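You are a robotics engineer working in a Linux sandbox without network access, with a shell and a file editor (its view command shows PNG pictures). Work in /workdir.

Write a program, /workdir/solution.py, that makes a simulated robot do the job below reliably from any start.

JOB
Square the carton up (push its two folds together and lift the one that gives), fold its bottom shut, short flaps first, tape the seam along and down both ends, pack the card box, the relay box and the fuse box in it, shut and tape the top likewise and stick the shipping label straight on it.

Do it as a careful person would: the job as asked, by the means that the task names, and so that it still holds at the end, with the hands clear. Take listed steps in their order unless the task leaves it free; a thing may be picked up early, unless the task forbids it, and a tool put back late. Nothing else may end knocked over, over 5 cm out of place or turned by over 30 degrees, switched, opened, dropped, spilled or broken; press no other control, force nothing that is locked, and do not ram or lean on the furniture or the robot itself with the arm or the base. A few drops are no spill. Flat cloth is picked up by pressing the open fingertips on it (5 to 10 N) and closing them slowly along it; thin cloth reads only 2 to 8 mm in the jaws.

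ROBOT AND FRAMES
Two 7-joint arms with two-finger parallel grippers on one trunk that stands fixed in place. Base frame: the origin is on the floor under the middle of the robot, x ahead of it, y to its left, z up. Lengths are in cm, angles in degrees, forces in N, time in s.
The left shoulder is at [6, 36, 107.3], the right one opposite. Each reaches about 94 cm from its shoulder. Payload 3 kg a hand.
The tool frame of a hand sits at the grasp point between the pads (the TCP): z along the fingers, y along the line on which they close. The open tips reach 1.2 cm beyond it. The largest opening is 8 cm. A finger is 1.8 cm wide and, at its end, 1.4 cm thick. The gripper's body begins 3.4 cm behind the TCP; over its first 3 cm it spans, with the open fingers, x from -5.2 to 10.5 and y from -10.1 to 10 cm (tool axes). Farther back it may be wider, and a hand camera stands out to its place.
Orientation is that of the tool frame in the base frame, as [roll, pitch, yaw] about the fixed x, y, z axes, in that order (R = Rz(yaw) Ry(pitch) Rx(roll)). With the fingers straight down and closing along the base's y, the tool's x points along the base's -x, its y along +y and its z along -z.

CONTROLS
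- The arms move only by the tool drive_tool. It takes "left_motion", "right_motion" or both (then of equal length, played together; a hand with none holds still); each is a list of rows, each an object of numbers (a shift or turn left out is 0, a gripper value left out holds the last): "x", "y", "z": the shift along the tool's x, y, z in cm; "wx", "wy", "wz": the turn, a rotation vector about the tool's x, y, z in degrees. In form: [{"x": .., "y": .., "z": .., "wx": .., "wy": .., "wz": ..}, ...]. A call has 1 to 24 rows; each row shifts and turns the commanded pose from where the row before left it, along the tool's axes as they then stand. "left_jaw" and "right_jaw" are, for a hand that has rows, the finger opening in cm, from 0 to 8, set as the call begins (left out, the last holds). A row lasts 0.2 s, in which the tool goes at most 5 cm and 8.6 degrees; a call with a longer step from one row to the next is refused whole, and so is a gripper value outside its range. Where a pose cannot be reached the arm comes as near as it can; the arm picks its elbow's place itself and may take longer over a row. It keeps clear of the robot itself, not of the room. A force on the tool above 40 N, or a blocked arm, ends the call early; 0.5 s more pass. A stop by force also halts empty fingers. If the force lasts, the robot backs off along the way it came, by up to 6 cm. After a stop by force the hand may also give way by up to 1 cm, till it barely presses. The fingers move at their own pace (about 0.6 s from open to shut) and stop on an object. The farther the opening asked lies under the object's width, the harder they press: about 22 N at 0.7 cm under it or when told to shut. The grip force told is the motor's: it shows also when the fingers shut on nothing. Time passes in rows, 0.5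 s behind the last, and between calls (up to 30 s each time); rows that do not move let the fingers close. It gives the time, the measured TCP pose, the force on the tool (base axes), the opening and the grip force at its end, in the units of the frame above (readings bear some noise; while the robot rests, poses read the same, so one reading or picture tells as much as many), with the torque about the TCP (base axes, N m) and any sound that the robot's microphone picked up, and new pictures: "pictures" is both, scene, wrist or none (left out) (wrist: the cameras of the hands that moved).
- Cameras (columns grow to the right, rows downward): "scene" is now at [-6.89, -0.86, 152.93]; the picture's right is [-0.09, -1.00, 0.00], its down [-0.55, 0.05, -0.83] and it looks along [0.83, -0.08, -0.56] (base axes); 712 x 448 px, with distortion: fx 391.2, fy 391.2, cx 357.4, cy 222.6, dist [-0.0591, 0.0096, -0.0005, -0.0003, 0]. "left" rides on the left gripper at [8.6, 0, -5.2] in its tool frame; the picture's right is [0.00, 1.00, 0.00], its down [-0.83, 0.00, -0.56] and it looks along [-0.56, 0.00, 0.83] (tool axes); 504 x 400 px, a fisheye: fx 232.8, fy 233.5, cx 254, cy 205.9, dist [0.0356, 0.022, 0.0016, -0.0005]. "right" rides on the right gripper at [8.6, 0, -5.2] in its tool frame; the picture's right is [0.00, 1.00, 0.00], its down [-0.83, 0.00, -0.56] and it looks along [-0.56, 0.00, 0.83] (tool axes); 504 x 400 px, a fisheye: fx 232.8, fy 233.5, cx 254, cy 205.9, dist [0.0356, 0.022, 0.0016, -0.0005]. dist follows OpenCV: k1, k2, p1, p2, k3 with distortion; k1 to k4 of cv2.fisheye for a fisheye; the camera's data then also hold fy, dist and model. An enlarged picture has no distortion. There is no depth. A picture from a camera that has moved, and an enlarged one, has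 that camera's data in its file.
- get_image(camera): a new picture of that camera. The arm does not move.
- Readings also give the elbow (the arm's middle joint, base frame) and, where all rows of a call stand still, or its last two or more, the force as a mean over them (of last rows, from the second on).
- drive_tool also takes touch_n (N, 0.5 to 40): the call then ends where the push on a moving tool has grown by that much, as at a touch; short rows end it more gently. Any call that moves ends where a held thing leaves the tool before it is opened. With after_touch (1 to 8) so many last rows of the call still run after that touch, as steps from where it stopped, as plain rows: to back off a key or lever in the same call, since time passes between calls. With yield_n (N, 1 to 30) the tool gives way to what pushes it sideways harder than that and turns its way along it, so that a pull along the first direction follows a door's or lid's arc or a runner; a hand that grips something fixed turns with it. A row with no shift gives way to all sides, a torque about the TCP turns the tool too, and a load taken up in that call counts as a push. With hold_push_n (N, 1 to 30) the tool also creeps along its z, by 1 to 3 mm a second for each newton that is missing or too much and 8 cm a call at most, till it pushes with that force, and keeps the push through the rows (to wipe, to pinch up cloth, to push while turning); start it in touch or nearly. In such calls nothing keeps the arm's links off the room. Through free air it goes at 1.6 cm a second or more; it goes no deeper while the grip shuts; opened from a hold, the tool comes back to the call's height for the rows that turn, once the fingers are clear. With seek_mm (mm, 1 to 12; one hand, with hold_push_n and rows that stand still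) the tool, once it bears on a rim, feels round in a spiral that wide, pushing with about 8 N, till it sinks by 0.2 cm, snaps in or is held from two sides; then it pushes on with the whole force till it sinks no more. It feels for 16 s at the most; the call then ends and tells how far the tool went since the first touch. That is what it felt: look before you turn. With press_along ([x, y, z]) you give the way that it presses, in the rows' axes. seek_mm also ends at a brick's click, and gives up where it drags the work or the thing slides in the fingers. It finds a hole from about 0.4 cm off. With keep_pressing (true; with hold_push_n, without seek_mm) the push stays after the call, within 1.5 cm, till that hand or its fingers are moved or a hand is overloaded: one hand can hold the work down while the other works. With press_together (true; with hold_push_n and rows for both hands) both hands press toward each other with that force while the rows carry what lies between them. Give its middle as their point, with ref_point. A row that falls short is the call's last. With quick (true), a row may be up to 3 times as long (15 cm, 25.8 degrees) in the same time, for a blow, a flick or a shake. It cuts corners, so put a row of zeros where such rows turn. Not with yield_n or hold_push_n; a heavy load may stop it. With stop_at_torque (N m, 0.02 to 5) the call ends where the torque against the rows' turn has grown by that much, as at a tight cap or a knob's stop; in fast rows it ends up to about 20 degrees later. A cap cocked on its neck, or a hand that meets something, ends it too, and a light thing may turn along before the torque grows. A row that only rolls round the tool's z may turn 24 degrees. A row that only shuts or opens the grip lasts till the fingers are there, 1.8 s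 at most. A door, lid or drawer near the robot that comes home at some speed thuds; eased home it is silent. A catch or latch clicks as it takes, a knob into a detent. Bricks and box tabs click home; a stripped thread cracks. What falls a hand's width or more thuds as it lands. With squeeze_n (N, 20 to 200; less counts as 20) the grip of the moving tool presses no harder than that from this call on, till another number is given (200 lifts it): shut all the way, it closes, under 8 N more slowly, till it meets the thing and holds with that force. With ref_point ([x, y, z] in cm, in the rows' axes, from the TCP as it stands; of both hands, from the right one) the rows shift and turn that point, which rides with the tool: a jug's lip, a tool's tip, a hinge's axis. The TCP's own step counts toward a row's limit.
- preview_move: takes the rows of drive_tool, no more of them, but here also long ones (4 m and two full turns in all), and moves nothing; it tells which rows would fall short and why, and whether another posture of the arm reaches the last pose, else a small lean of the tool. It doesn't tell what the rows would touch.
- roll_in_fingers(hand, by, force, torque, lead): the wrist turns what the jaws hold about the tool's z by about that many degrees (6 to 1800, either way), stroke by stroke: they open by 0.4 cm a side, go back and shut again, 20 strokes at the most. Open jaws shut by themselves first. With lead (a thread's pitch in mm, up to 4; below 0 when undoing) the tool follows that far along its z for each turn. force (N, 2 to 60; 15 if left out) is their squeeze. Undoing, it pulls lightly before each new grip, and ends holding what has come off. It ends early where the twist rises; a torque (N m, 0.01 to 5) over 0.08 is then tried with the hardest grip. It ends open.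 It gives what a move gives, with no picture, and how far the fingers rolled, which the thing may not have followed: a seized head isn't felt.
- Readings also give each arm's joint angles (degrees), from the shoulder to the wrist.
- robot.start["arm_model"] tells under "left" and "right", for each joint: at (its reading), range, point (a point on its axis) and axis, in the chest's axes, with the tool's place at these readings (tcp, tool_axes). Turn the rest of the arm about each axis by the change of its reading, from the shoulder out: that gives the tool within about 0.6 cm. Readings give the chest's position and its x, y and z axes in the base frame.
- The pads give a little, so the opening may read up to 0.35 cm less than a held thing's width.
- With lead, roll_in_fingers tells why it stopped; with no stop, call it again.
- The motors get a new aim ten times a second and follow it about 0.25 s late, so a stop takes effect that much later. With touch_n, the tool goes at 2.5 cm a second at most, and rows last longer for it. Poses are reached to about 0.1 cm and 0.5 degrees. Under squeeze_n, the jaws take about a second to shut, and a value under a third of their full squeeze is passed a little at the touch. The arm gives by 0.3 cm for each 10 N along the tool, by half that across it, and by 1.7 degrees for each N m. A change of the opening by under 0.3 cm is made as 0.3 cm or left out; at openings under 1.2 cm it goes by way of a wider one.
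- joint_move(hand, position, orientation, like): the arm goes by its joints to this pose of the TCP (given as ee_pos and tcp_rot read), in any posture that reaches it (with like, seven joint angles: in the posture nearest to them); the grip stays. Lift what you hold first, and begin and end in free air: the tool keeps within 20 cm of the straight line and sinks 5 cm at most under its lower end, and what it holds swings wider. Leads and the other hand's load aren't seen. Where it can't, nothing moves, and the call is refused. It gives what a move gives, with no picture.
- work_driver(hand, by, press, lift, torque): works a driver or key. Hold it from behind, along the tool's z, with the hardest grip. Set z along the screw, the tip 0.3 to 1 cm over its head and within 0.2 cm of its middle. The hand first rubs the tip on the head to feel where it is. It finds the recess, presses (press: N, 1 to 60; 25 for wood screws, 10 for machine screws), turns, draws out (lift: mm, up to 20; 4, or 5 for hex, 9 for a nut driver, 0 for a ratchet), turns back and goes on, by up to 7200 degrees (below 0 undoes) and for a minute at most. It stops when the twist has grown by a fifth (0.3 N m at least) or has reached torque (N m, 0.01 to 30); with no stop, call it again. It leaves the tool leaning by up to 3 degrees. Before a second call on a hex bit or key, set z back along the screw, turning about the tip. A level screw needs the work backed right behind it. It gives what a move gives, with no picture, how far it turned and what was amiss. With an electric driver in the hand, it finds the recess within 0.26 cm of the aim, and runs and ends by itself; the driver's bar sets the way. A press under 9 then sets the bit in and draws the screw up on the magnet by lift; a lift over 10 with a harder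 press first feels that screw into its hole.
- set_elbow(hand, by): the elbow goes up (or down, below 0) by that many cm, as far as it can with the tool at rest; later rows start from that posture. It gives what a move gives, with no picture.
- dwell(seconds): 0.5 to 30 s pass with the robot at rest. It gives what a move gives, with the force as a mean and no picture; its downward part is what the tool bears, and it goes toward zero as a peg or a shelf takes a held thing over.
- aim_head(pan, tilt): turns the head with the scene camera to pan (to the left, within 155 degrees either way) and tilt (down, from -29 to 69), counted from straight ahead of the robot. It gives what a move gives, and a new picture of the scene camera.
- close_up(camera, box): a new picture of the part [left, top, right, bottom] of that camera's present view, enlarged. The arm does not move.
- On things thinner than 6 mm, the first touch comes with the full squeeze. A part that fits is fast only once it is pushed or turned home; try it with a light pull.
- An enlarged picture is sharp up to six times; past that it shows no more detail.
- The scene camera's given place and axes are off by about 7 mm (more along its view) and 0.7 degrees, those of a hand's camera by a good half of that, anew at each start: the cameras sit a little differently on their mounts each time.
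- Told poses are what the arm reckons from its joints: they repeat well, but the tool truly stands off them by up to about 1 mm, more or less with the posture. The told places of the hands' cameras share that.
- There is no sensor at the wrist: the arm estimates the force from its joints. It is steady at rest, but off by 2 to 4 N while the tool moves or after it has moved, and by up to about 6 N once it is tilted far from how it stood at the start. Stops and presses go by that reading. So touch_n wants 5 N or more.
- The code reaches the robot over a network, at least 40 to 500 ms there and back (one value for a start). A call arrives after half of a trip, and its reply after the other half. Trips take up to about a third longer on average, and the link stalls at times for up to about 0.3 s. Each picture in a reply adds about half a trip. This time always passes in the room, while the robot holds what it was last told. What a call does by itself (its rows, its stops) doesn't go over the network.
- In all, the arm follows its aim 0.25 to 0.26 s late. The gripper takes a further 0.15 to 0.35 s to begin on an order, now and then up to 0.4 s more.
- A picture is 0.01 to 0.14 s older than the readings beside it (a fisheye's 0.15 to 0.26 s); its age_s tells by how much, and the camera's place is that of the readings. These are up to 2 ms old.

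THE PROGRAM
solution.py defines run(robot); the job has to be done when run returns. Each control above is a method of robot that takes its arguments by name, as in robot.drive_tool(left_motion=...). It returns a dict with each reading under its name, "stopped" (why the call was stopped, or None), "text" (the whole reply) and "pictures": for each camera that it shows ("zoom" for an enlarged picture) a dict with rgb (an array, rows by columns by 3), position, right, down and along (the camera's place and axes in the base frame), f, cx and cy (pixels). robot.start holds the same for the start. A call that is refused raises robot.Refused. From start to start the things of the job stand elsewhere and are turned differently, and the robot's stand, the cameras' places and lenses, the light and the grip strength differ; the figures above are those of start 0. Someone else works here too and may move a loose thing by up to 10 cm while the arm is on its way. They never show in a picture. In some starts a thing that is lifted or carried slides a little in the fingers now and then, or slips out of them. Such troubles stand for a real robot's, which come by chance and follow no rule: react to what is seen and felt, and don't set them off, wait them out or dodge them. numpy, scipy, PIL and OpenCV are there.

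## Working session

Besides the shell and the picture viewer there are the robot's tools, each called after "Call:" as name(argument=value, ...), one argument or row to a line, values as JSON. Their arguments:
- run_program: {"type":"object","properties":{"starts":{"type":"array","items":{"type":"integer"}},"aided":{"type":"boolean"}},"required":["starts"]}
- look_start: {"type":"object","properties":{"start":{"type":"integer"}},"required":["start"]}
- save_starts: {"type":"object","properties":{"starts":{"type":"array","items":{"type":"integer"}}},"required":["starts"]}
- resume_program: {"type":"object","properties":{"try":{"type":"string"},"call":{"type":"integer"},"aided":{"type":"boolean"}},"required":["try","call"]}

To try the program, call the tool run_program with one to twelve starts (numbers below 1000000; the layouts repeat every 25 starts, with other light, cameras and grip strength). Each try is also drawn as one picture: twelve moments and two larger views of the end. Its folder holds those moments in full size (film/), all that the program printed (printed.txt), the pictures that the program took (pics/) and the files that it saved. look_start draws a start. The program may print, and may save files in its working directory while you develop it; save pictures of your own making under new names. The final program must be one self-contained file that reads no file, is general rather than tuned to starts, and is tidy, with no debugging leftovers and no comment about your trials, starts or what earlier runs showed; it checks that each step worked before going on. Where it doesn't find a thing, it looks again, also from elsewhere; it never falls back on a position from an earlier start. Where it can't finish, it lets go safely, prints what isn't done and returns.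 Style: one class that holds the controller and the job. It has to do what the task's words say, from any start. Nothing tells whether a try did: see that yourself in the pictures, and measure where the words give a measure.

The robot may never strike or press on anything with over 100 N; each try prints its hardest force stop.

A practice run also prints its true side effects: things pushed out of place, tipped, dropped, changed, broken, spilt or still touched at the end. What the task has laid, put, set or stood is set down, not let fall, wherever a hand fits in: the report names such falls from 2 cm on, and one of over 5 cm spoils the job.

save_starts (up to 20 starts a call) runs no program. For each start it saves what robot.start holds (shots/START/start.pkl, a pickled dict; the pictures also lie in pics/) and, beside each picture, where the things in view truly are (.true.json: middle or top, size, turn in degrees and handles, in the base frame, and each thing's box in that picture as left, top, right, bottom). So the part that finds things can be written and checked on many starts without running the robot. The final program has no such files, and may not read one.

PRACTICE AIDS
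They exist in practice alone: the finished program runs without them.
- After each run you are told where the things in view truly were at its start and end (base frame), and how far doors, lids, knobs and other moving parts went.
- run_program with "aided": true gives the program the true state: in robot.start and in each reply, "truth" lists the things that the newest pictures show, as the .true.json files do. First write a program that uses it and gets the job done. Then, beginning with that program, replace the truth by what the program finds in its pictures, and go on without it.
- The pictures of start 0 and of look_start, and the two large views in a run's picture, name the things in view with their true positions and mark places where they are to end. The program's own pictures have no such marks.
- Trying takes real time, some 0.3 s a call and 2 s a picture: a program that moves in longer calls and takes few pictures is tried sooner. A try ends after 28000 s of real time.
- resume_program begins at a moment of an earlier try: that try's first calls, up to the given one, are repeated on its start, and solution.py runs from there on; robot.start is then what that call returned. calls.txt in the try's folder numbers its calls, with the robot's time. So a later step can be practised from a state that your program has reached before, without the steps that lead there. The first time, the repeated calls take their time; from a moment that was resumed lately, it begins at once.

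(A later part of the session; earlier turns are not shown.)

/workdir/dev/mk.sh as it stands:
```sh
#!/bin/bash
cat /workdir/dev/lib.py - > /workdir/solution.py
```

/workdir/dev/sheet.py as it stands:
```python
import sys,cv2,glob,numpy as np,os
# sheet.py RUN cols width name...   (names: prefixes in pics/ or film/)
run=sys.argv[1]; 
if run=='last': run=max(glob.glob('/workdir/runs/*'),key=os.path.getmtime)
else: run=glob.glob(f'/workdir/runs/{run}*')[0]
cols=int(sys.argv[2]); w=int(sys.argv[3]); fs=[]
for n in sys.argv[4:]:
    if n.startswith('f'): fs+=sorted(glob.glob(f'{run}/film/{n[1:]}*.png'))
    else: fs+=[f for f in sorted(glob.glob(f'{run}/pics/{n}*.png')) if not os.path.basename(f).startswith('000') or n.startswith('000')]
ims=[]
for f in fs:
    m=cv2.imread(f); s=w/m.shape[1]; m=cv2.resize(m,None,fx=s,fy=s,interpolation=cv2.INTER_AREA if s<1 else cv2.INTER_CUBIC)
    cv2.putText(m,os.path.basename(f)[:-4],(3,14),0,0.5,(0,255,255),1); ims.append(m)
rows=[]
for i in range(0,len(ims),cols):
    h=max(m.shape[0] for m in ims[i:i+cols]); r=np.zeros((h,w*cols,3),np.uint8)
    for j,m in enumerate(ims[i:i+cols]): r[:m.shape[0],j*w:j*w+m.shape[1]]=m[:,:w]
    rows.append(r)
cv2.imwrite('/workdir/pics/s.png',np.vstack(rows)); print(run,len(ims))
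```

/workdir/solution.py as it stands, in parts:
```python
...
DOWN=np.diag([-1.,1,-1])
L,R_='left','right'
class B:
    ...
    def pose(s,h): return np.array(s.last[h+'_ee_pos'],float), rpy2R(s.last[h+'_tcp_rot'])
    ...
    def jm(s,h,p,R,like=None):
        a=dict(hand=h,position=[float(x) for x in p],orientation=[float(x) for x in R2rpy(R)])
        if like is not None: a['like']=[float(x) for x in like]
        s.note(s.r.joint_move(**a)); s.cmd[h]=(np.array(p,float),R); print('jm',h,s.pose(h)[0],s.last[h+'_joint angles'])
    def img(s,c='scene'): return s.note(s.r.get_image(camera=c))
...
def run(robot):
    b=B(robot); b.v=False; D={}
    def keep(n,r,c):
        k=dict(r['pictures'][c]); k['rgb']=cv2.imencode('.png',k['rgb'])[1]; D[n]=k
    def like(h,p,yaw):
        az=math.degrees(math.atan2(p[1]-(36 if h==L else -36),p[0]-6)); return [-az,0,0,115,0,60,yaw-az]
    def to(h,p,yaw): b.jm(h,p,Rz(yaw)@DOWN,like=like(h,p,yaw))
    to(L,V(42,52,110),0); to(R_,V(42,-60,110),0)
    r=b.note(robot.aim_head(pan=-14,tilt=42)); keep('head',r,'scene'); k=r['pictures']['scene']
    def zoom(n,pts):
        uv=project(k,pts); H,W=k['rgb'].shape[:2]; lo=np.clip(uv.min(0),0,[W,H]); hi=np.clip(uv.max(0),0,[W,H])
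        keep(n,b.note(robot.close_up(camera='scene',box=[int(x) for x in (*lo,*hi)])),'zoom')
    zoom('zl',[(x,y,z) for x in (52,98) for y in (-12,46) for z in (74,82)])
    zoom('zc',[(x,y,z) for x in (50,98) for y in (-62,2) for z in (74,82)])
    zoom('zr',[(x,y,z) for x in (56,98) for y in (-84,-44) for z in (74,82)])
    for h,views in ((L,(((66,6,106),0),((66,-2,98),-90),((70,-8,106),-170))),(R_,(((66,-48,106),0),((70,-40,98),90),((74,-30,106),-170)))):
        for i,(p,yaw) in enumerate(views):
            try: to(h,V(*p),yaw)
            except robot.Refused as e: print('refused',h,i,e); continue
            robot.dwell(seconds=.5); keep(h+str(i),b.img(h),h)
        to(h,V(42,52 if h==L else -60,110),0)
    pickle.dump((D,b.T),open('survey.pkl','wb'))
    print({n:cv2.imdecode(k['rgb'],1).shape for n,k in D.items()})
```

```bash
cd /workdir; python3 dev/sheet.py last 3 500 '*' 'f0[3-9]' >/dev/null; ls runs/043_start19/pics runs/043_start19/film | tr '\n' ' '; cat runs/043_start19/pics/*zoom.json | head -c 1500; sed -n 1,30p runs/043_start19/calls.txt
```

```text
runs/043_start19/film: 00_0s.png 01_5s.png 02_5s.png 03_12s.png 04_12s.png 05_21s.png 06_21s.png 07_28s.png 08_28s.png 09_34s.png 10_34s.png 11_39s.png  runs/043_start19/pics: 000_left.json 000_left.png 000_right.json 000_right.png 000_scene.json 000_scene.png 003_scene.json 003_scene.png 004_zoom.json 004_zoom.png 005_zoom.json 005_zoom.png 006_zoom.json 006_zoom.png 009_left.json 009_left.png 013_left.json 013_left.png 016_left.json 016_left.png 021_right.json 021_right.png 025_right.json 025_right.png 029_right.json 029_right.png {"position": [-7.71, -2.15, 151.57], "right": [-0.2411, -0.9705, 0.0], "down": [-0.6511, 0.1618, -0.7415], "along": [0.7197, -0.1788, -0.6709], "f": 971.1, "cx": 748.8, "cy":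 153.8, "age_s": 0.041}{"position": [-7.71, -2.15, 151.57], "right": [-0.2411, -0.9705, 0.0], "down": [-0.6511, 0.1618, -0.7416], "along": [0.7197, -0.1788, -0.6709], "f": 1034.2, "cx": 250.9, "cy": 214.9, "age_s": 0.034}{"position": [-7.71, -2.15, 151.57], "right": [-0.2411, -0.9705, 0.0], "down": [-0.6511, 0.1618, -0.7416], "along": [0.7197, -0.1788, -0.6709], "f": 1430.4, "cx": -151.9, "cy": 322.5, "age_s": 0.026}1 2.2 s joint_move
2 4.2 s joint_move
3 5.3 s aim_head
4 5.5 s close_up
5 5.7 s close_up
6 5.8 s close_up
7 8.2 s joint_move
8 9.3 s dwell
9 9.4 s get_image
10 12.2 s joint_move
11 13.3 s dwell
12 13.3 s get_image
13 16.0 s joint_move
14 17.1 s dwell
15 17.2 s get_image
16 20.9 s joint_move
17 23.1 s joint_move
18 24.2 s dwell
19 24.2 s get_image
20 28.0 s joint_move
21 29.1 s dwell
22 29.2 s get_image
23 32.9 s joint_move
24 34.0 s dwell
25 34.1 s get_image
26 38.7 s joint_move
```

View /workdir/pics/s.png

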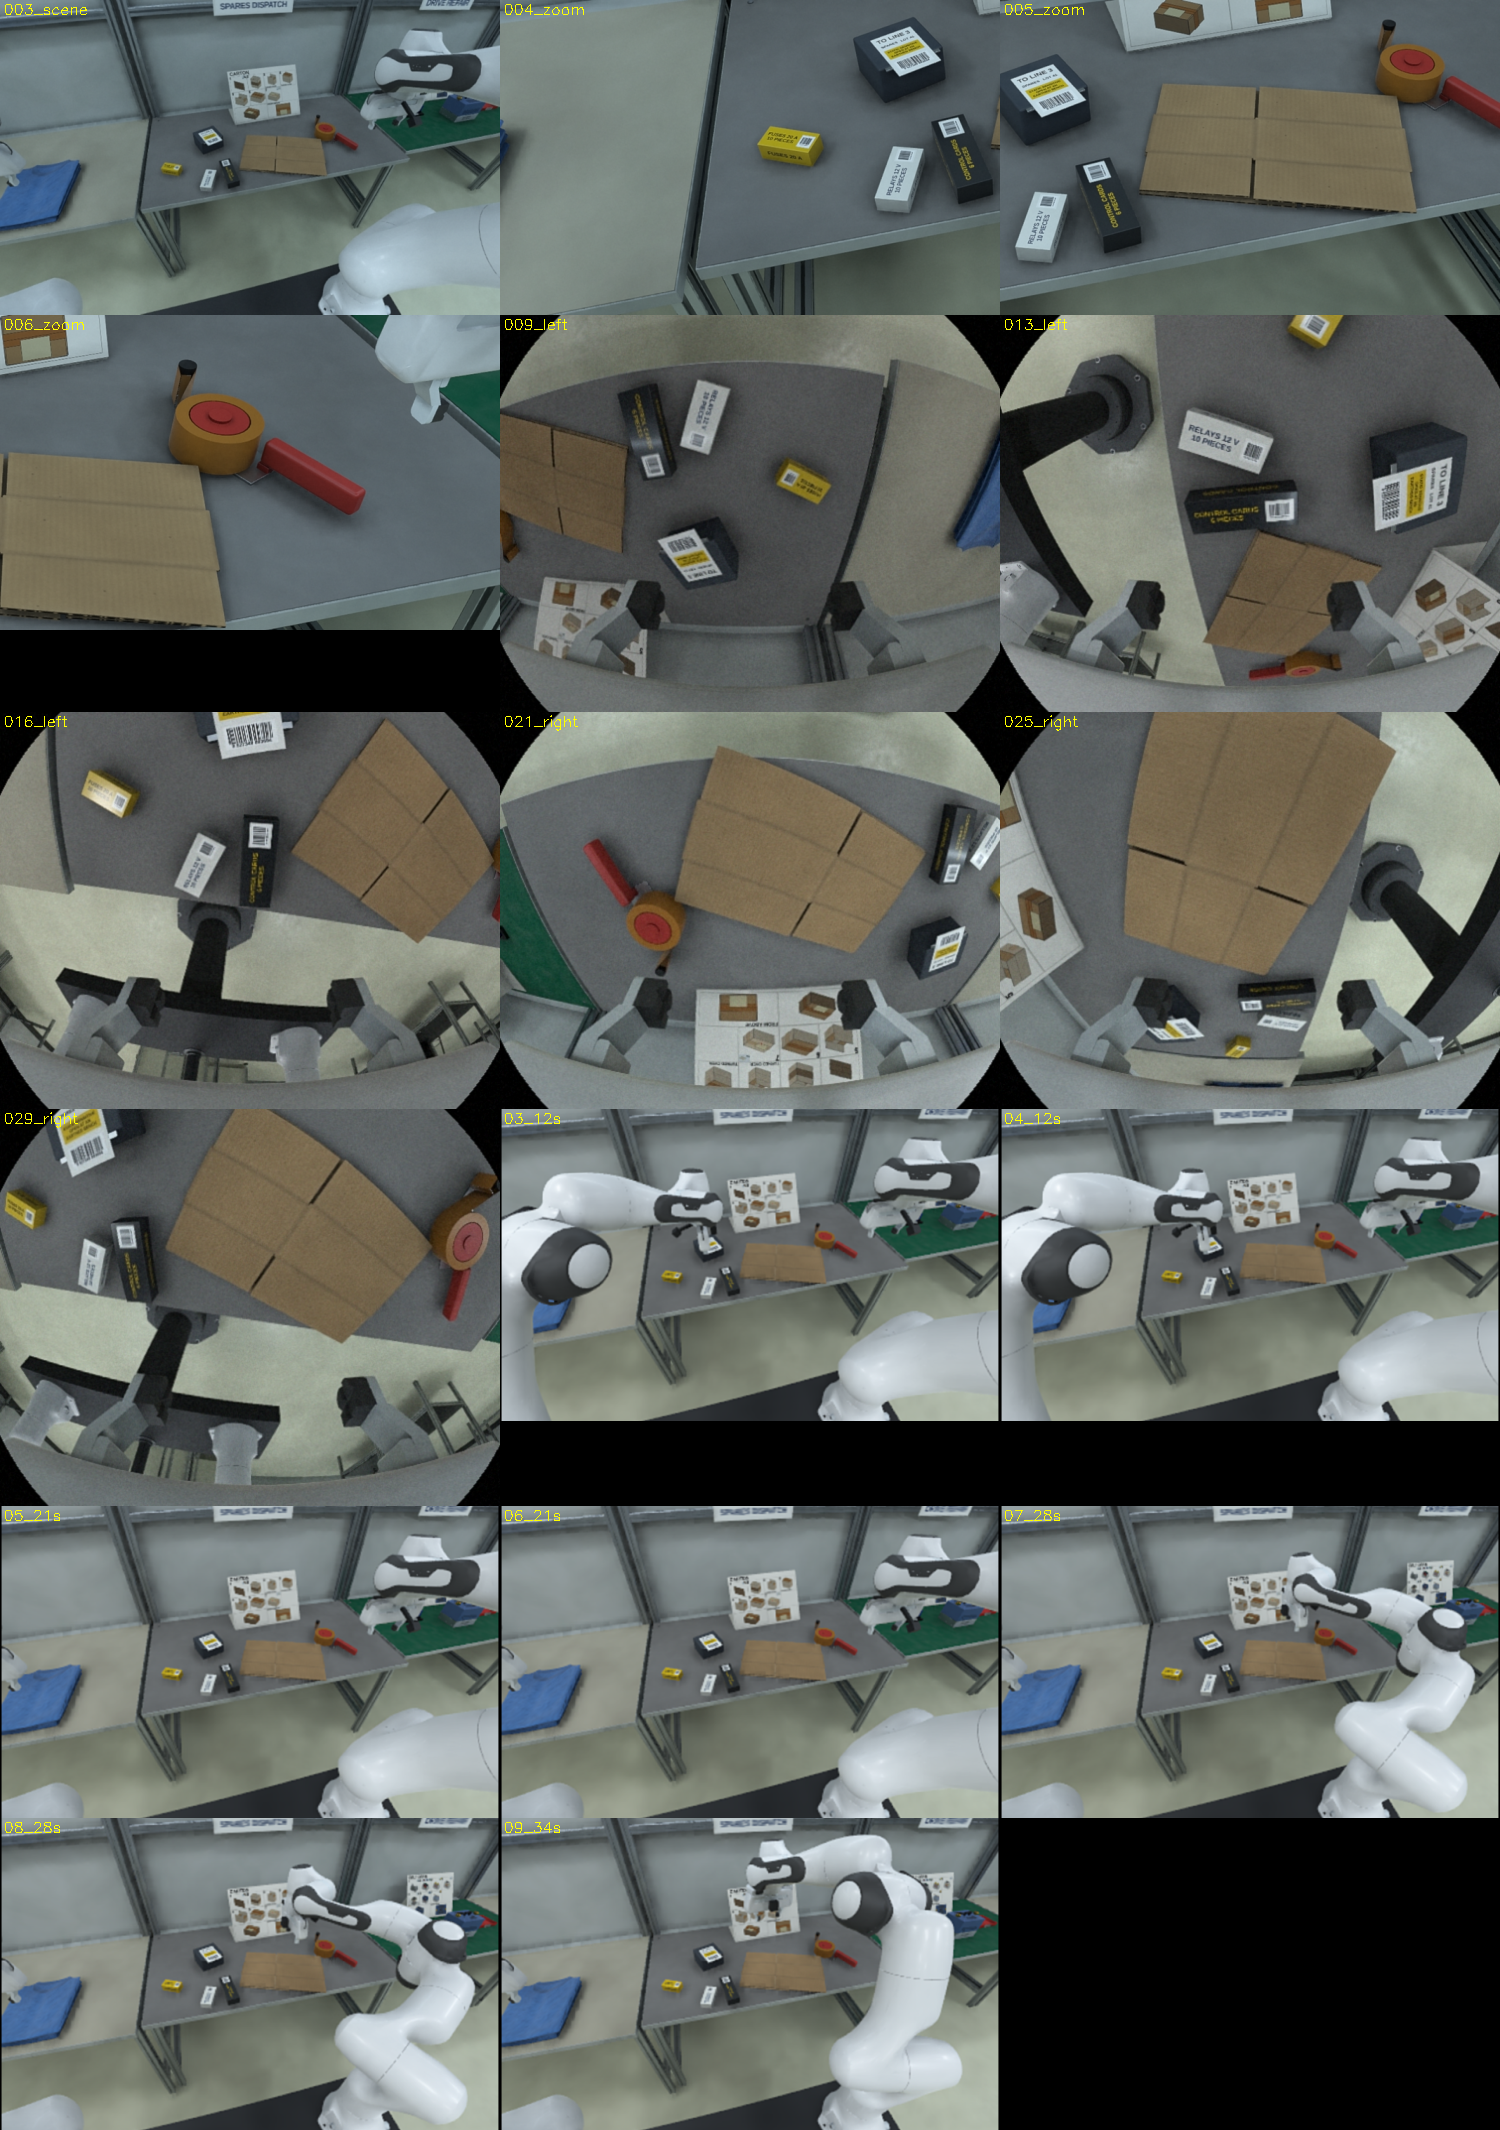

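```bash
cd /workdir
python3 - <<'E'
s=open('solution.py').read()
s=s.replace("return [-az,0,0,115,0,60,yaw-az]","g=1 if h==L else -1; return [-g*az,0,0,115,0,60,g*(yaw-az)]")
s=s.replace("(((66,6,106),0),((66,-2,98),-90),((70,-8,106),-170))","(((66,0,106),0),((66,-4,100),-90),((70,-4,106),-170))").replace("(((66,-48,106),0),((70,-40,98),90),((74,-30,106),-170))","(((66,-40,106),0),((70,-36,102),90),((76,-30,106),170))")
s=s.replace("    print({n:cv2.imdecode(k['rgb'],1).shape for n,k in D.items()})\n","").replace("; print('jm',h,s.pose(h)[0],s.last[h+'_joint angles'])","")
open('solution.py','w').write(s)
E
```

```text
(no output)
```

Call:
run_program(
  starts=[0,1,4,6,7,8,9,13,14,16,17,22],
  aided=true,
)

```text
start 0: the program ran to its end; ended at 42 s after 26 calls; force stops 0; side effects: none; picture: runs/044_start0/film.png
truly, at the start (base frame, cm): card box middle [64.8, 27.5, 75.8], turned 29.0 degrees; carton inside top [72.0, -17.6, 82.8], turned -99.0 degrees; relay box middle [69.8, 1.3, 75.4], turned -180.0 degrees; fuse box middle [68.4, 10.9, 75.6], turned 76.0 degrees; shipping label middle [84.0, 4.9, 81.5], turned -79.0 degrees; carton back bottom flap middle [64.4, -33.5, 75.2], turned to 0.0 degrees (shut 90.0, open 0.0); carton front bottom flap middle [67.1, -16.8, 74.2], turned to 0.0 degrees (shut 90.0, open 0.0); carton right bottom flap middle [64.2, -37.0, 74.5], turned to -0.0 degrees (shut 90.0, open 0.0); carton left bottom flap middle [68.1, -13.3, 74.9], turned to 0.0 degrees (shut 90.0, open 0.0); carton back wall middle [73.6, -35.0, 75.2], turned to 178.0 degrees (shut 90.0, open 0.0); carton left wall middle [77.0, -14.8, 74.9], turned to 2.0 degrees (shut 90.0, open 0.0); label feeder middle [86.5,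 5.4, 77.7], turned -79.0 degrees
truly, at the end (base frame, cm): carton middle [76.4, -18.3, 74.2], turned -99.0 degrees; card box middle [64.8, 27.5, 75.8], turned 29.0 degrees; carton inside top [72.0, -17.6, 82.8], turned -99.0 degrees; relay box middle [69.8, 1.3, 75.4], turned -180.0 degrees; fuse box middle [68.4, 10.9, 75.6], turned 76.0 degrees; shipping label middle [84.0, 4.9, 81.5], turned -79.0 degrees
truly, parts that move: carton back bottom flap turns from 90 (shut) to 0 (open) degrees: 0 at the start, 0 to 0 on the way, 0 at the end; carton front bottom flap turns from 90 (shut) to 0 (open) degrees: 0 at the start, 0 to 0 on the way, 0 at the end; carton right bottom flap turns from 90 (shut) to 0 (open) degrees: -0 at the start, -0 to -0 on the way, -0 at the end; carton left bottom flap turns from 90 (shut) to 0 (open) degrees: 0 at the start, 0 to 0 on the way, 0 at the end; carton back wall turns from 90 (shut) to 0 (open) degrees: 178 at the start, 178 to 178 on the way, 178 at the end; carton left wall turns from 90 (shut) to 0 (open) degrees: 2 at the start, 2 to 2 on the way, 2 at the end; carton left top flap turns from 90 (shut) to 0 (open) degrees: 0 at the start, 0 to 0 on the way, 0 at the end; carton front top flap turns from 90 (shut) to 0 (open) degrees: 0 at the start, 0 to 0 on the way, 0 at the end

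start 1: the program ran to its end; ended at 38 s after 26 calls; force stops 0; side effects: none; picture: runs/044_start1/film.png
truly, at the start (base frame, cm): card box middle [71.0, -4.4, 75.8], turned -173.0 degrees; carton inside top [69.3, -23.5, 82.8], turned -90.0 degrees; relay box middle [79.2, 15.0, 75.4], turned -67.0 degrees; fuse box middle [68.6, 14.2, 75.6], turned 149.0 degrees; shipping label middle [86.8, 1.0, 81.5], turned -90.0 degrees; carton front bottom flap middle [64.4, -23.5, 74.2], turned to 0.0 degrees (shut 90.0, open 0.0); carton left bottom flap middle [64.8, -20.0, 74.9], turned to 0.0 degrees (shut 90.0, open 0.0); carton back bottom flap middle [64.4, -40.5, 75.2], turned to 0.0 degrees (shut 90.0, open 0.0); carton right bottom flap middle [64.8, -44.0, 74.5], turned to -0.0 degrees (shut 90.0, open 0.0); carton left wall middle [73.8, -20.0, 74.9], turned to 2.0 degrees (shut 90.0, open 0.0); carton back wall middle [73.8, -40.5, 75.2], turned to 178.0 degrees (shut 90.0, open 0.0)
truly, at the end (base frame, cm): carton middle [73.8, -23.5, 74.2], turned -90.0 degrees; card box middle [71.0, -4.4, 75.8], turned -173.0 degrees; carton inside top [69.3, -23.5, 82.8], turned -90.0 degrees; relay box middle [79.2, 15.0, 75.4], turned -67.0 degrees; fuse box middle [68.6, 14.2, 75.6], turned 149.0 degrees; shipping label middle [86.8, 1.0, 81.5], turned -90.0 degrees
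truly, parts that move: carton front bottom flap turns from 90 (shut) to 0 (open) degrees: 0 at the start, 0 to 0 on the way, 0 at the end; carton left bottom flap turns from 90 (shut) to 0 (open) degrees: 0 at the start, 0 to 0 on the way, 0 at the end; carton back bottom flap turns from 90 (shut) to 0 (open) degrees: 0 at the start, 0 to 0 on the way, 0 at the end; carton right bottom flap turns from 90 (shut) to 0 (open) degrees: -0 at the start, -0 to -0 on the way, -0 at the end; carton left wall turns from 90 (shut) to 0 (open) degrees: 2 at the start, 2 to 2 on the way, 2 at the end; carton back wall turns from 90 (shut) to 0 (open) degrees: 178 at the start, 178 to 178 on the way, 178 at the end; carton left top flap turns from 90 (shut) to 0 (open) degrees: 0 at the start, 0 to 0 on the way, 0 at the end; carton front top flap turns from 90 (shut) to 0 (open) degrees: 0 at the start, 0 to 0 on the way, 0 at the end

start 4: the program ran to its end; ended at 37 s after 26 calls; force stops 0; side effects: none; picture: runs/044_start4/film.png
truly, at the start (base frame, cm): carton middle [69.7, -19.7, 74.2], turned -75.0 degrees; card box middle [68.2, -1.7, 75.8], turned -2.0 degrees; carton inside top [65.4, -20.9, 82.8], turned -75.0 degrees; relay box middle [70.2, 13.7, 75.4], turned -9.0 degrees; fuse box middle [69.3, 24.4, 75.6], turned -81.0 degrees; shipping label middle [89.8, 4.4, 81.5], turned -118.0 degrees; carton back bottom flap middle [65.2, -38.6, 75.2], turned to 0.0 degrees (shut 90.0, open 0.0); carton front bottom flap middle [60.7, -22.2, 74.2], turned to 0.0 degrees (shut 90.0, open 0.0); carton left bottom flap middle [60.1, -18.7, 74.9], turned to 0.0 degrees (shut 90.0, open 0.0); carton back wall middle [74.2, -36.1, 75.2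], turned to 178.0 degrees (shut 90.0, open 0.0); carton left wall middle [68.8, -16.3, 74.9], turned to 2.0 degrees (shut 90.0, open 0.0); carton back top flap middle [83.3, -33.6, 75.2], turned to 0.0 degrees (shut 90.0, open 0.0); carton front top flap middle [78.7, -17.2, 74.2], turned to 0.0 degrees (shut 90.0, open 0.0); carton left top flap middle [77.4, -14.0, 74.9], turned to 0.0 degrees (shut 90.0, open 0.0); label feeder middle [92.1, 3.2, 77.7], turned -118.0 degrees; red tape gun middle [80.8, -56.4, 76.9], turned 0.0 degrees
truly, at the end (base frame, cm): card box middle [68.2, -1.7, 75.8], turned -2.0 degrees; carton inside top [65.4, -20.9, 82.8], turned -75.0 degrees; relay box middle [70.2, 13.7, 75.4], turned -9.0 degrees; fuse box middle [69.3, 24.4, 75.6], turned -81.0 degrees; shipping label middle [89.8, 4.4, 81.5], turned -118.0 degrees
truly, parts that move: carton back bottom flap turns from 90 (shut) to 0 (open) degrees: 0 at the start, 0 to 0 on the way, 0 at the end; carton front bottom flap turns from 90 (shut) to 0 (open) degrees: 0 at the start, 0 to 0 on the way, 0 at the end; carton left bottom flap turns from 90 (shut) to 0 (open) degrees: 0 at the start, 0 to 0 on the way, 0 at the end; carton back wall turns from 90 (shut) to 0 (open) degrees: 178 at the start, 178 to 178 on the way, 178 at the end; carton left wall turns from 90 (shut) to 0 (open) degrees: 2 at the start, 2 to 2 on the way, 2 at the end; carton back top flap turns from 90 (shut) to 0 (open) degrees: 0 at the start, 0 to 0 on the way, 0 at the end; carton front top flap turns from 90 (shut) to 0 (open) degrees: 0 at the start, 0 to 0 on the way, 0 at the end; carton left top flap turns from 90 (shut) to 0 (open) degrees: 0 at the start, 0 to 0 on the way, 0 at the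 end

start 6: the program ran to its end; ended at 47 s after 26 calls; force stops 0; side effects: none; picture: runs/044_start6/film.png
truly, at the start (base frame, cm): carton middle [66.1, -23.3, 74.2], turned -87.0 degrees; card box middle [70.3, -0.7, 75.8], turned 2.0 degrees; carton inside top [61.6, -23.5, 82.8], turned -87.0 degrees; relay box middle [67.5, 24.6, 75.4], turned -122.0 degrees; fuse box middle [62.8, 9.2, 75.6], turned -171.0 degrees; shipping label middle [88.3, 2.1, 81.5], turned -55.0 degrees; carton back bottom flap middle [57.7, -40.7, 75.2], turned to 0.0 degrees (shut 90.0, open 0.0); carton back wall middle [67.0, -40.2, 75.2], turned to 178.0 degrees (shut 90.0, open 0.0); carton front bottom flap middle [56.7, -23.8, 74.2], turned to 0.0 degrees (shut 90.0, open 0.0); carton left bottom flap middle [56.9, -20.3, 74.9], turned to 0.0 degrees (shut 90.0, open 0.0); carton left wall middle [65.9, -19.8, 74.9], turned to 2.0 degrees (shut 90.0, open 0.0); carton back top flap middle [76.4, -39.7, 75.2], turned to 0.0 degrees (shut 90.0, open 0.0); carton front top flap middle [75.5, -22.7, 74.2], turned to 0.0 degrees (shut 90.0, open 0.0); carton left top flap middle [74.9, -19.3, 74.9], turned to 0.0 degrees (shut 90.0, open 0.0); label feeder middle [90.5, 3.6, 77.7], turned -55.0 degrees
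truly, at the end (base frame, cm): card box middle [70.3, -0.7, 75.8], turned 2.0 degrees; carton inside top [61.6, -23.5, 82.8], turned -87.0 degrees; relay box middle [67.5, 24.6, 75.4], turned -122.0 degrees; fuse box middle [62.8, 9.2, 75.6], turned -171.0 degrees; shipping label middle [88.3, 2.1, 81.5], turned -55.0 degrees; carton back bottom flap middle [57.7, -40.7, 75.2], turned to 0.0 degrees (shut 90.0, open 0.0)
truly, parts that move: carton back bottom flap turns from 90 (shut) to 0 (open) degrees: 0 at the start, 0 to 0 on the way, 0 at the end; carton back wall turns from 90 (shut) to 0 (open) degrees: 178 at the start, 178 to 178 on the way, 178 at the end; carton front bottom flap turns from 90 (shut) to 0 (open) degrees: 0 at the start, 0 to 0 on the way, 0 at the end; carton left bottom flap turns from 90 (shut) to 0 (open) degrees: 0 at the start, 0 to 0 on the way, 0 at the end; carton left wall turns from 90 (shut) to 0 (open) degrees: 2 at the start, 2 to 2 on the way, 2 at the end; carton back top flap turns from 90 (shut) to 0 (open) degrees: 0 at the start, 0 to 0 on the way, 0 at the end; carton front top flap turns from 90 (shut) to 0 (open) degrees: 0 at the start, 0 to 0 on the way, 0 at the end; carton left top flap turns from 90 (shut) to 0 (open) degrees: 0 at the start, 0 to 0 on the way, 0 at the end

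start 7: the program ran to its end; ended at 37 s after 26 calls; force stops 0; side effects: none; picture: runs/044_start7/film.png
truly, at the start (base frame, cm): carton middle [72.5, -16.7, 74.2], turned -73.0 degrees; card box middle [65.2, 4.4, 75.8], turned 12.0 degrees; carton inside top [68.2, -18.0, 82.8], turned -73.0 degrees; relay box middle [74.1, 13.3, 75.4], turned 2.0 degrees; fuse box middle [74.3, 27.4, 75.6], turned 69.0 degrees; shipping label middle [85.8, 13.7, 81.5], turned -101.0 degrees; carton front bottom flap middle [63.5, -19.4, 74.2], turned to 0.0 degrees (shut 90.0, open 0.0); carton left bottom flap middle [62.8, -16.0, 74.9], turned to 0.0 degrees (shut 90.0, open 0.0); carton back bottom flap middle [68.4, -35.7, 75.2], turned to 0.0 degrees (shut 90.0, open 0.0); carton left wall middle [71.5, -13.4, 74.9], turned to 2.0 degrees (shut 90.0, open 0.0); carton back wall middle [77.4, -33.0, 75.2], turned to 178.0 degrees (shut 90.0, open 0.0); carton left top flap middle [80.1, -10.8, 74.9], turned to 0.0 degrees (shut 90.0, open 0.0); carton front top flap middle [81.5, -14.0, 74.2], turned to 0.0 degrees (shut 90.0, open 0.0); label feeder middle [88.3, 13.2, 77.7], turned -101.0 degrees; carton back top flap middle [86.4, -30.3, 75.2], turned to 0.0 degrees (shut 90.0, open 0.0); red tape gun middle [78.3, -54.3, 76.9], turned 32.0 degrees
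truly, at the end (base frame, cm): card box middle [65.2, 4.4, 75.8], turned 12.0 degrees; carton inside top [68.2, -18.0, 82.8], turned -73.0 degrees; relay box middle [74.1, 13.3, 75.4], turned 2.0 degrees; fuse box middle [74.3, 27.4, 75.6], turned 69.0 degrees; shipping label middle [85.8, 13.7, 81.5], turned -101.0 degrees
truly, parts that move: carton front bottom flap turns from 90 (shut) to 0 (open) degrees: 0 at the start, 0 to 0 on the way, 0 at the end; carton left bottom flap turns from 90 (shut) to 0 (open) degrees: 0 at the start, 0 to 0 on the way, 0 at the end; carton back bottom flap turns from 90 (shut) to 0 (open) degrees: 0 at the start, 0 to 0 on the way, 0 at the end; carton left wall turns from 90 (shut) to 0 (open) degrees: 2 at the start, 2 to 2 on the way, 2 at the end; carton back wall turns from 90 (shut) to 0 (open) degrees: 178 at the start, 178 to 178 on the way, 178 at the end; carton left top flap turns from 90 (shut) to 0 (open) degrees: 0 at the start, 0 to 0 on the way, 0 at the end; carton front top flap turns from 90 (shut) to 0 (open) degrees: 0 at the start, 0 to 0 on the way, 0 at the end; carton back top flap turns from 90 (shut) to 0 (open) degrees: 0 at the start, 0 to 0 on the way, 0 at the end

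start 8: the program ran to its end; ended at 43 s after 26 calls; force stops 0; side effects: none; picture: runs/044_start8/film.png
truly, at the start (base frame, cm): carton middle [73.1, -32.5, 74.2], turned -78.0 degrees; card box middle [66.6, 8.6, 75.8], turned -179.0 degrees; carton inside top [68.7, -33.4, 82.8], turned -78.0 degrees; relay box middle [62.1, -2.2, 75.4], turned 4.0 degrees; fuse box middle [81.5, 12.0, 75.6], turned 134.0 degrees; shipping label middle [86.8, -3.4, 81.5], turned -98.0 degrees; carton left bottom flap middle [63.5, -31.0, 74.9], turned to 0.0 degrees (shut 90.0, open 0.0); carton front bottom flap middle [63.9, -34.5, 74.2], turned to 0.0 degrees (shut 90.0, open 0.0); carton back bottom flap middle [67.5, -51.1, 75.2], turned to 0.0 degrees (shut 90.0, open 0.0); carton left wall middle [72.3, -29.0, 74.9], turned to 2.0 degrees (shut 90.0, open 0.0); label feeder middle [89.3, -3.7, 77.7], turned -98.0 degrees; carton back wall middle [76.7, -49.1, 75.2], turned to 178.0 degrees (shut 90.0, open 0.0); carton left top flap middle [81.1, -27.1, 74.9], turned to 0.0 degrees (shut 90.0, open 0.0)
truly, at the end (base frame, cm): carton middle [73.1, -32.5, 74.2], turned -78.0 degrees; card box middle [66.6, 8.6, 75.8], turned -179.0 degrees; carton inside top [68.7, -33.4, 82.8], turned -78.0 degrees; relay box middle [62.1, -2.2, 75.4], turned 4.0 degrees; fuse box middle [81.5, 12.0, 75.6], turned 134.0 degrees; shipping label middle [86.8, -3.4, 81.5], turned -98.0 degrees; carton back bottom flap middle [67.5, -51.1, 75.2], turned to 0.0 degrees (shut 90.0, open 0.0); carton right bottom flap middle [68.6, -54.4, 74.5], turned to -0.0 degrees (shut 90.0, open 0.0)
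truly, parts that move: carton left bottom flap turns from 90 (shut) to 0 (open) degrees: 0 at the start, 0 to 0 on the way, 0 at the end; carton front bottom flap turns from 90 (shut) to 0 (open) degrees: 0 at the start, 0 to 0 on the way, 0 at the end; carton back bottom flap turns from 90 (shut) to 0 (open) degrees: 0 at the start, 0 to 0 on the way, 0 at the end; carton left wall turns from 90 (shut) to 0 (open) degrees: 2 at the start, 2 to 2 on the way, 2 at the end; carton back wall turns from 90 (shut) to 0 (open) degrees: 178 at the start, 178 to 178 on the way, 178 at the end; carton left top flap turns from 90 (shut) to 0 (open) degrees: 0 at the start, 0 to 0 on the way, 0 at the end; carton right bottom flap turns from 90 (shut) to 0 (open) degrees: -0 at the start, -0 to -0 on the way, -0 at the end; carton front top flap turns from 90 (shut) to 0 (open) degrees: 0 at the start, 0 to 0 on the way, 0 at the end

start 9: the program ran to its end; ended at 39 s after 26 calls; force stops 0; side effects: none; picture: runs/044_start9/film.png
truly, at the start (base frame, cm): carton middle [73.8, -28.5, 74.2], turned -90.0 degrees; card box middle [77.2, -8.1, 75.8], turned 92.0 degrees; carton inside top [69.3, -28.5, 82.8], turned -90.0 degrees; relay box middle [82.1, 9.9, 75.4], turned -93.0 degrees; fuse box middle [64.1, 5.9, 75.6], turned -100.0 degrees; shipping label middle [86.8, -4.0, 81.5], turned -90.0 degrees; carton left bottom flap middle [64.8, -25.0, 74.9], turned to 0.0 degrees (shut 90.0, open 0.0); carton front bottom flap middle [64.4, -28.5, 74.2], turned to 0.0 degrees (shut 90.0, open 0.0); carton back bottom flap middle [64.4, -45.5, 75.2], turned to 0.0 degrees (shut 90.0, open 0.0); carton right bottom flap middle [64.8, -49.0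, 74.5], turned to -0.0 degrees (shut 90.0, open 0.0); carton left wall middle [73.8, -25.0, 74.9], turned to 2.0 degrees (shut 90.0, open 0.0); carton back wall middle [73.8, -45.5, 75.2], turned to 178.0 degrees (shut 90.0, open 0.0); carton left top flap middle [82.8, -25.0, 74.9], turned to 0.0 degrees (shut 90.0, open 0.0); carton front top flap middle [83.2, -28.5, 74.2], turned to 0.0 degrees (shut 90.0, open 0.0)
truly, at the end (base frame, cm): carton middle [73.8, -28.5, 74.2], turned -90.0 degrees; card box middle [77.2, -8.1, 75.8], turned 92.0 degrees; carton inside top [69.3, -28.5, 82.8], turned -90.0 degrees; relay box middle [82.1, 9.9, 75.4], turned -93.0 degrees; fuse box middle [64.1, 5.9, 75.6], turned -100.0 degrees; shipping label middle [86.8, -4.0, 81.5], turned -90.0 degrees; carton right bottom flap middle [64.8, -49.0, 74.5], turned to -0.0 degrees (shut 90.0, open 0.0); carton back bottom flap middle [64.4, -45.5, 75.2], turned to 0.0 degrees (shut 90.0, open 0.0)
truly, parts that move: carton left bottom flap turns from 90 (shut) to 0 (open) degrees: 0 at the start, 0 to 0 on the way, 0 at the end; carton front bottom flap turns from 90 (shut) to 0 (open) degrees: 0 at the start, 0 to 0 on the way, 0 at the end; carton back bottom flap turns from 90 (shut) to 0 (open) degrees: 0 at the start, 0 to 0 on the way, 0 at the end; carton right bottom flap turns from 90 (shut) to 0 (open) degrees: -0 at the start, -0 to -0 on the way, -0 at the end; carton left wall turns from 90 (shut) to 0 (open) degrees: 2 at the start, 2 to 2 on the way, 2 at the end; carton back wall turns from 90 (shut) to 0 (open) degrees: 178 at the start, 178 to 178 on the way, 178 at the end; carton left top flap turns from 90 (shut) to 0 (open) degrees: 0 at the start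, 0 to 0 on the way, 0 at the end; carton front top flap turns from 90 (shut) to 0 (open) degrees: 0 at the start, 0 to 0 on the way, 0 at the end

start 13: the program ran to its end; ended at 37 s after 26 calls; force stops 0; side effects: none; picture: runs/044_start13/film.png
truly, at the start (base frame, cm): carton middle [72.1, -26.8, 74.2], turned -94.0 degrees; card box middle [66.4, -5.6, 75.8], turned 1.0 degrees; carton inside top [67.6, -26.5, 82.8], turned -94.0 degrees; relay box middle [69.1, 5.4, 75.4], turned 78.0 degrees; fuse box middle [66.5, 18.8, 75.6], turned -103.0 degrees; shipping label middle [86.2, -3.9, 81.5], turned -100.0 degrees; carton left bottom flap middle [63.3, -22.7, 74.9], turned to 0.0 degrees (shut 90.0, open 0.0); carton front bottom flap middle [62.7, -26.2, 74.2], turned to 0.0 degrees (shut 90.0, open 0.0); carton back bottom flap middle [61.5, -43.1, 75.2], turned to 0.0 degrees (shut 90.0, open 0.0); carton right bottom flap middle [61.7, -46.6, 74.5], turned to -0.0 degrees (shut 90.0, open 0.0); carton left wall middle [72.3, -23.3, 74.9], turned to 2.0 degrees (shut 90.0, open 0.0); label feeder middle [88.8, -4.4, 77.7], turned -100.0 degrees; carton back wall middle [70.9, -43.8, 75.2], turned to 178.0 degrees (shut 90.0, open 0.0)
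truly, at the end (base frame, cm): carton middle [72.1, -26.8, 74.2], turned -94.0 degrees; card box middle [66.4, -5.6, 75.8], turned 1.0 degrees; carton inside top [67.6, -26.5, 82.8], turned -94.0 degrees; relay box middle [69.1, 5.4, 75.4], turned 78.0 degrees; fuse box middle [66.5, 18.8, 75.6], turned -103.0 degrees; shipping label middle [86.2, -3.9, 81.5], turned -100.0 degrees; carton right bottom flap middle [61.7, -46.6, 74.5], turned to -0.0 degrees (shut 90.0, open 0.0); carton back bottom flap middle [61.5, -43.1, 75.2], turned to 0.0 degrees (shut 90.0, open 0.0)
truly, parts that move: carton left bottom flap turns from 90 (shut) to 0 (open) degrees: 0 at the start, 0 to 0 on the way, 0 at the end; carton front bottom flap turns from 90 (shut) to 0 (open) degrees: 0 at the start, 0 to 0 on the way, 0 at the end; carton back bottom flap turns from 90 (shut) to 0 (open) degrees: 0 at the start, 0 to 0 on the way, 0 at the end; carton right bottom flap turns from 90 (shut) to 0 (open) degrees: -0 at the start, -0 to -0 on the way, -0 at the end; carton left wall turns from 90 (shut) to 0 (open) degrees: 2 at the start, 2 to 2 on the way, 2 at the end; carton back wall turns from 90 (shut) to 0 (open) degrees: 178 at the start, 178 to 178 on the way, 178 at the end; carton left top flap turns from 90 (shut) to 0 (open) degrees: 0 at the start, 0 to 0 on the way, 0 at the end; carton front top flap turns from 90 (shut) to 0 (open) degrees: 0 at the start, 0 to 0 on the way, 0 at the end

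start 14: the program ran to its end; ended at 40 s after 26 calls; force stops 0; side effects: none; picture: runs/044_start14/film.png
truly, at the start (base frame, cm): carton middle [69.3, -21.7, 74.2], turned -94.0 degrees; card box middle [64.1, -0.5, 75.8], turned -177.0 degrees; carton inside top [64.8, -21.4, 82.8], turned -94.0 degrees; relay box middle [68.8, 8.3, 75.4], turned -4.0 degrees; fuse box middle [68.7, 20.7, 75.6], turned -135.0 degrees; shipping label middle [82.9, 9.6, 81.5], turned -100.0 degrees; carton back bottom flap middle [58.7, -38.0, 75.2], turned to 0.0 degrees (shut 90.0, open 0.0); carton back wall middle [68.1, -38.6, 75.2], turned to 178.0 degrees (shut 90.0, open 0.0); carton front bottom flap middle [59.9, -21.0, 74.2], turned to 0.0 degrees (shut 90.0, open 0.0); carton left bottom flap middle [60.6, -17.5, 74.9], turned to 0.0 degrees (shut 90.0, open 0.0); carton left wall middle [69.5, -18.2, 74.9], turned to 2.0 degrees (shut 90.0, open 0.0); carton back top flap middle [77.5, -39.3, 75.2], turned to 0.0 degrees (shut 90.0, open 0.0); carton front top flap middle [78.6, -22.3, 74.2], turned to 0.0 degrees (shut 90.0, open 0.0); carton left top flap middle [78.5, -18.8, 74.9], turned to 0.0 degrees (shut 90.0, open 0.0); label feeder middle [85.5, 9.1, 77.7], turned -100.0 degrees
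truly, at the end (base frame, cm): carton middle [69.3, -21.7, 74.2], turned -94.0 degrees; card box middle [64.1, -0.5, 75.8], turned -177.0 degrees; carton inside top [64.8, -21.4, 82.8], turned -94.0 degrees; relay box middle [68.8, 8.3, 75.4], turned -4.0 degrees; fuse box middle [68.7, 20.7, 75.6], turned -135.0 degrees; shipping label middle [82.9, 9.6, 81.5], turned -100.0 degrees; carton back bottom flap middle [58.7, -38.0, 75.2], turned to 0.0 degrees (shut 90.0, open 0.0)
truly, parts that move: carton back bottom flap turns from 90 (shut) to 0 (open) degrees: 0 at the start, 0 to 0 on the way, 0 at the end; carton back wall turns from 90 (shut) to 0 (open) degrees: 178 at the start, 178 to 178 on the way, 178 at the end; carton front bottom flap turns from 90 (shut) to 0 (open) degrees: 0 at the start, 0 to 0 on the way, 0 at the end; carton left bottom flap turns from 90 (shut) to 0 (open) degrees: 0 at the start, 0 to 0 on the way, 0 at the end; carton left wall turns from 90 (shut) to 0 (open) degrees: 2 at the start, 2 to 2 on the way, 2 at the end; carton back top flap turns from 90 (shut) to 0 (open) degrees: 0 at the start, 0 to 0 on the way, 0 at the end; carton front top flap turns from 90 (shut) to 0 (open) degrees: 0 at the start, 0 to 0 on the way, 0 at the end; carton left top flap turns from 90 (shut) to 0 (open) degrees: 0 at the start, 0 to 0 on the way, 0 at the end

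start 16: the program ran to its end; ended at 36 s after 26 calls; force stops 0; side effects: none; picture: runs/044_start16/film.png
truly, at the start (base frame, cm): carton middle [69.7, -27.0, 74.2], turned -82.0 degrees; card box middle [69.3, 1.6, 75.8], turned -50.0 degrees; carton inside top [65.3, -27.6, 82.8], turned -82.0 degrees; relay box middle [84.8, 20.2, 75.4], turned 153.0 degrees; fuse box middle [67.5, 18.3, 75.6], turned 85.0 degrees; shipping label middle [88.6, -2.7, 81.5], turned -89.0 degrees; carton left bottom flap middle [60.3, -24.8, 74.9], turned to 0.0 degrees (shut 90.0, open 0.0); carton front bottom flap middle [60.4, -28.3, 74.2], turned to 0.0 degrees (shut 90.0, open 0.0); carton back bottom flap middle [62.8, -45.2, 75.2], turned to 0.0 degrees (shut 90.0, open 0.0); carton left wall middle [69.2, -23.5, 74.9], turned to 2.0 degrees (shut 90.0, open 0.0); carton back wall middle [72.1, -43.8, 75.2], turned to 178.0 degrees (shut 90.0, open 0.0)
truly, at the end (base frame, cm): carton middle [69.7, -27.0, 74.2], turned -82.0 degrees; card box middle [69.3, 1.6, 75.8], turned -50.0 degrees; carton inside top [65.3, -27.6, 82.8], turned -82.0 degrees; relay box middle [84.8, 20.2, 75.4], turned 153.0 degrees; fuse box middle [67.5, 18.3, 75.6], turned 85.0 degrees; shipping label middle [88.6, -2.7, 81.5], turned -89.0 degrees; carton right bottom flap middle [63.7, -48.6, 74.5], turned to -0.0 degrees (shut 90.0, open 0.0); carton back bottom flap middle [62.8, -45.2, 75.2], turned to 0.0 degrees (shut 90.0, open 0.0)
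truly, parts that move: carton left bottom flap turns from 90 (shut) to 0 (open) degrees: 0 at the start, 0 to 0 on the way, 0 at the end; carton front bottom flap turns from 90 (shut) to 0 (open) degrees: 0 at the start, 0 to 0 on the way, 0 at the end; carton back bottom flap turns from 90 (shut) to 0 (open) degrees: 0 at the start, 0 to 0 on the way, 0 at the end; carton left wall turns from 90 (shut) to 0 (open) degrees: 2 at the start, 2 to 2 on the way, 2 at the end; carton back wall turns from 90 (shut) to 0 (open) degrees: 178 at the start, 178 to 178 on the way, 178 at the end; carton right bottom flap turns from 90 (shut) to 0 (open) degrees: -0 at the start, -0 to -0 on the way, -0 at the end; carton left top flap turns from 90 (shut) to 0 (open) degrees: 0 at the start, 0 to 0 on the way, 0 at the end; carton front top flap turns from 90 (shut) to 0 (open) degrees: 0 at the start, 0 to 0 on the way, 0 at the end

start 17: the program ran to its end; ended at 38 s after 26 calls; force stops 0; side effects: none; picture: runs/044_start17/film.png
truly, at the start (base frame, cm): carton middle [71.1, -27.7, 74.2], turned -94.0 degrees; card box middle [71.6, -7.2, 75.8], turned 0.0 degrees; carton inside top [66.7, -27.4, 82.8], turned -94.0 degrees; relay box middle [63.1, 1.8, 75.4], turned -10.0 degrees; fuse box middle [76.8, 16.9, 75.6], turned -41.0 degrees; shipping label middle [85.8, -2.3, 81.5], turned -89.0 degrees; carton back bottom flap middle [60.6, -44.0, 75.2], turned to 0.0 degrees (shut 90.0, open 0.0); carton front bottom flap middle [61.8, -27.1, 74.2], turned to 0.0 degrees (shut 90.0, open 0.0); carton left bottom flap middle [62.4, -23.6, 74.9], turned to 0.0 degrees (shut 90.0, open 0.0); carton right bottom flap middle [60.8, -47.6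, 74.5], turned to -0.0 degrees (shut 90.0, open 0.0); carton back wall middle [70.0, -44.7, 75.2], turned to 178.0 degrees (shut 90.0, open 0.0); carton left wall middle [71.4, -24.2, 74.9], turned to 2.0 degrees (shut 90.0, open 0.0); carton back top flap middle [79.4, -45.3, 75.2], turned to 0.0 degrees (shut 90.0, open 0.0); carton front top flap middle [80.5, -28.3, 74.2], turned to 0.0 degrees (shut 90.0, open 0.0); carton left top flap middle [80.3, -24.8, 74.9], turned to 0.0 degrees (shut 90.0, open 0.0); label feeder middle [88.4, -2.2, 77.7], turned -89.0 degrees
truly, at the end (base frame, cm): carton middle [71.1, -27.7, 74.2], turned -94.0 degrees; card box middle [71.6, -7.2, 75.8], turned 0.0 degrees; carton inside top [66.7, -27.4, 82.8], turned -94.0 degrees; relay box middle [63.1, 1.8, 75.4], turned -10.0 degrees; fuse box middle [76.8, 16.9, 75.6], turned -41.0 degrees; shipping label middle [85.8, -2.3, 81.5], turned -89.0 degrees; carton right bottom flap middle [60.8, -47.6, 74.5], turned to -0.0 degrees (shut 90.0, open 0.0); carton back bottom flap middle [60.6, -44.0, 75.2], turned to 0.0 degrees (shut 90.0, open 0.0)
truly, parts that move: carton back bottom flap turns from 90 (shut) to 0 (open) degrees: 0 at the start, 0 to 0 on the way, 0 at the end; carton front bottom flap turns from 90 (shut) to 0 (open) degrees: 0 at the start, 0 to 0 on the way, 0 at the end; carton left bottom flap turns from 90 (shut) to 0 (open) degrees: 0 at the start, 0 to 0 on the way, 0 at the end; carton right bottom flap turns from 90 (shut) to 0 (open) degrees: -0 at the start, -0 to -0 on the way, -0 at the end; carton back wall turns from 90 (shut) to 0 (open) degrees: 178 at the start, 178 to 178 on the way, 178 at the end; carton left wall turns from 90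 (shut) to 0 (open) degrees: 2 at the start, 2 to 2 on the way, 2 at the end; carton back top flap turns from 90 (shut) to 0 (open) degrees: 0 at the start, 0 to 0 on the way, 0 at the end; carton front top flap turns from 90 (shut) to 0 (open) degrees: 0 at the start, 0 to 0 on the way, 0 at the end

start 22: the program ran to its end; ended at 40 s after 26 calls; force stops 0; side effects: none; picture: runs/044_start22/film.png
truly, at the start (base frame, cm): carton middle [74.6, -23.2, 74.2], turned -97.0 degrees; card box middle [75.5, 4.4, 75.8], turned 74.0 degrees; carton inside top [70.2, -22.7, 82.8], turned -97.0 degrees; relay box middle [62.7, 12.7, 75.4], turned 135.0 degrees; fuse box middle [69.4, 24.1, 75.6], turned 167.0 degrees; shipping label middle [88.0, 7.9, 81.5], turned -80.0 degrees; carton back bottom flap middle [63.2, -39.0, 75.2], turned to 0.0 degrees (shut 90.0, open 0.0); carton front bottom flap middle [65.3, -22.1, 74.2], turned to 0.0 degrees (shut 90.0, open 0.0); carton left bottom flap middle [66.1, -18.7, 74.9], turned to 0.0 degrees (shut 90.0, open 0.0); carton right bottom flap middle [63.2, -42.5, 74.5], turned to -0.0 degrees (shut 90.0, open 0.0); carton back wall middle [72.5, -40.1, 75.2], turned to 178.0 degrees (shut 90.0, open 0.0); carton left wall middle [75.0, -19.8, 74.9], turned to 2.0 degrees (shut 90.0, open 0.0); carton back top flap middle [81.9, -41.3, 75.2], turned to 0.0 degrees (shut 90.0, open 0.0); label feeder middle [90.6, 8.4, 77.7], turned -80.0 degrees; carton front top flap middle [83.9, -24.4, 74.2], turned to 0.0 degrees (shut 90.0, open 0.0); carton left top flap middle [84.0, -20.9, 74.9], turned to 0.0 degrees (shut 90.0, open 0.0)
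truly, at the end (base frame, cm): carton middle [74.6, -23.2, 74.2], turned -97.0 degrees; card box middle [75.5, 4.4, 75.8], turned 74.0 degrees; carton inside top [70.2, -22.7, 82.8], turned -97.0 degrees; relay box middle [62.7, 12.7, 75.4], turned 135.0 degrees; fuse box middle [69.4, 24.1, 75.6], turned 167.0 degrees; shipping label middle [88.0, 7.9, 81.5], turned -80.0 degrees; carton right bottom flap middle [63.2, -42.5, 74.5], turned to -0.0 degrees (shut 90.0, open 0.0)
truly, parts that move: carton back bottom flap turns from 90 (shut) to 0 (open) degrees: 0 at the start, 0 to 0 on the way, 0 at the end; carton front bottom flap turns from 90 (shut) to 0 (open) degrees: 0 at the start, 0 to 0 on the way, 0 at the end; carton left bottom flap turns from 90 (shut) to 0 (open) degrees: 0 at the start, 0 to 0 on the way, 0 at the end; carton right bottom flap turns from 90 (shut) to 0 (open) degrees: -0 at the start, -0 to -0 on the way, -0 at the end; carton back wall turns from 90 (shut) to 0 (open) degrees: 178 at the start, 178 to 178 on the way, 178 at the end; carton left wall turns from 90 (shut) to 0 (open) degrees: 2 at the start, 2 to 2 on the way, 2 at the end; carton back top flap turns from 90 (shut) to 0 (open) degrees: 0 at the start, 0 to 0 on the way, 0 at the end; carton front top flap turns from 90 (shut) to 0 (open) degrees: 0 at the start, 0 to 0 on the way, 0 at the end
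```

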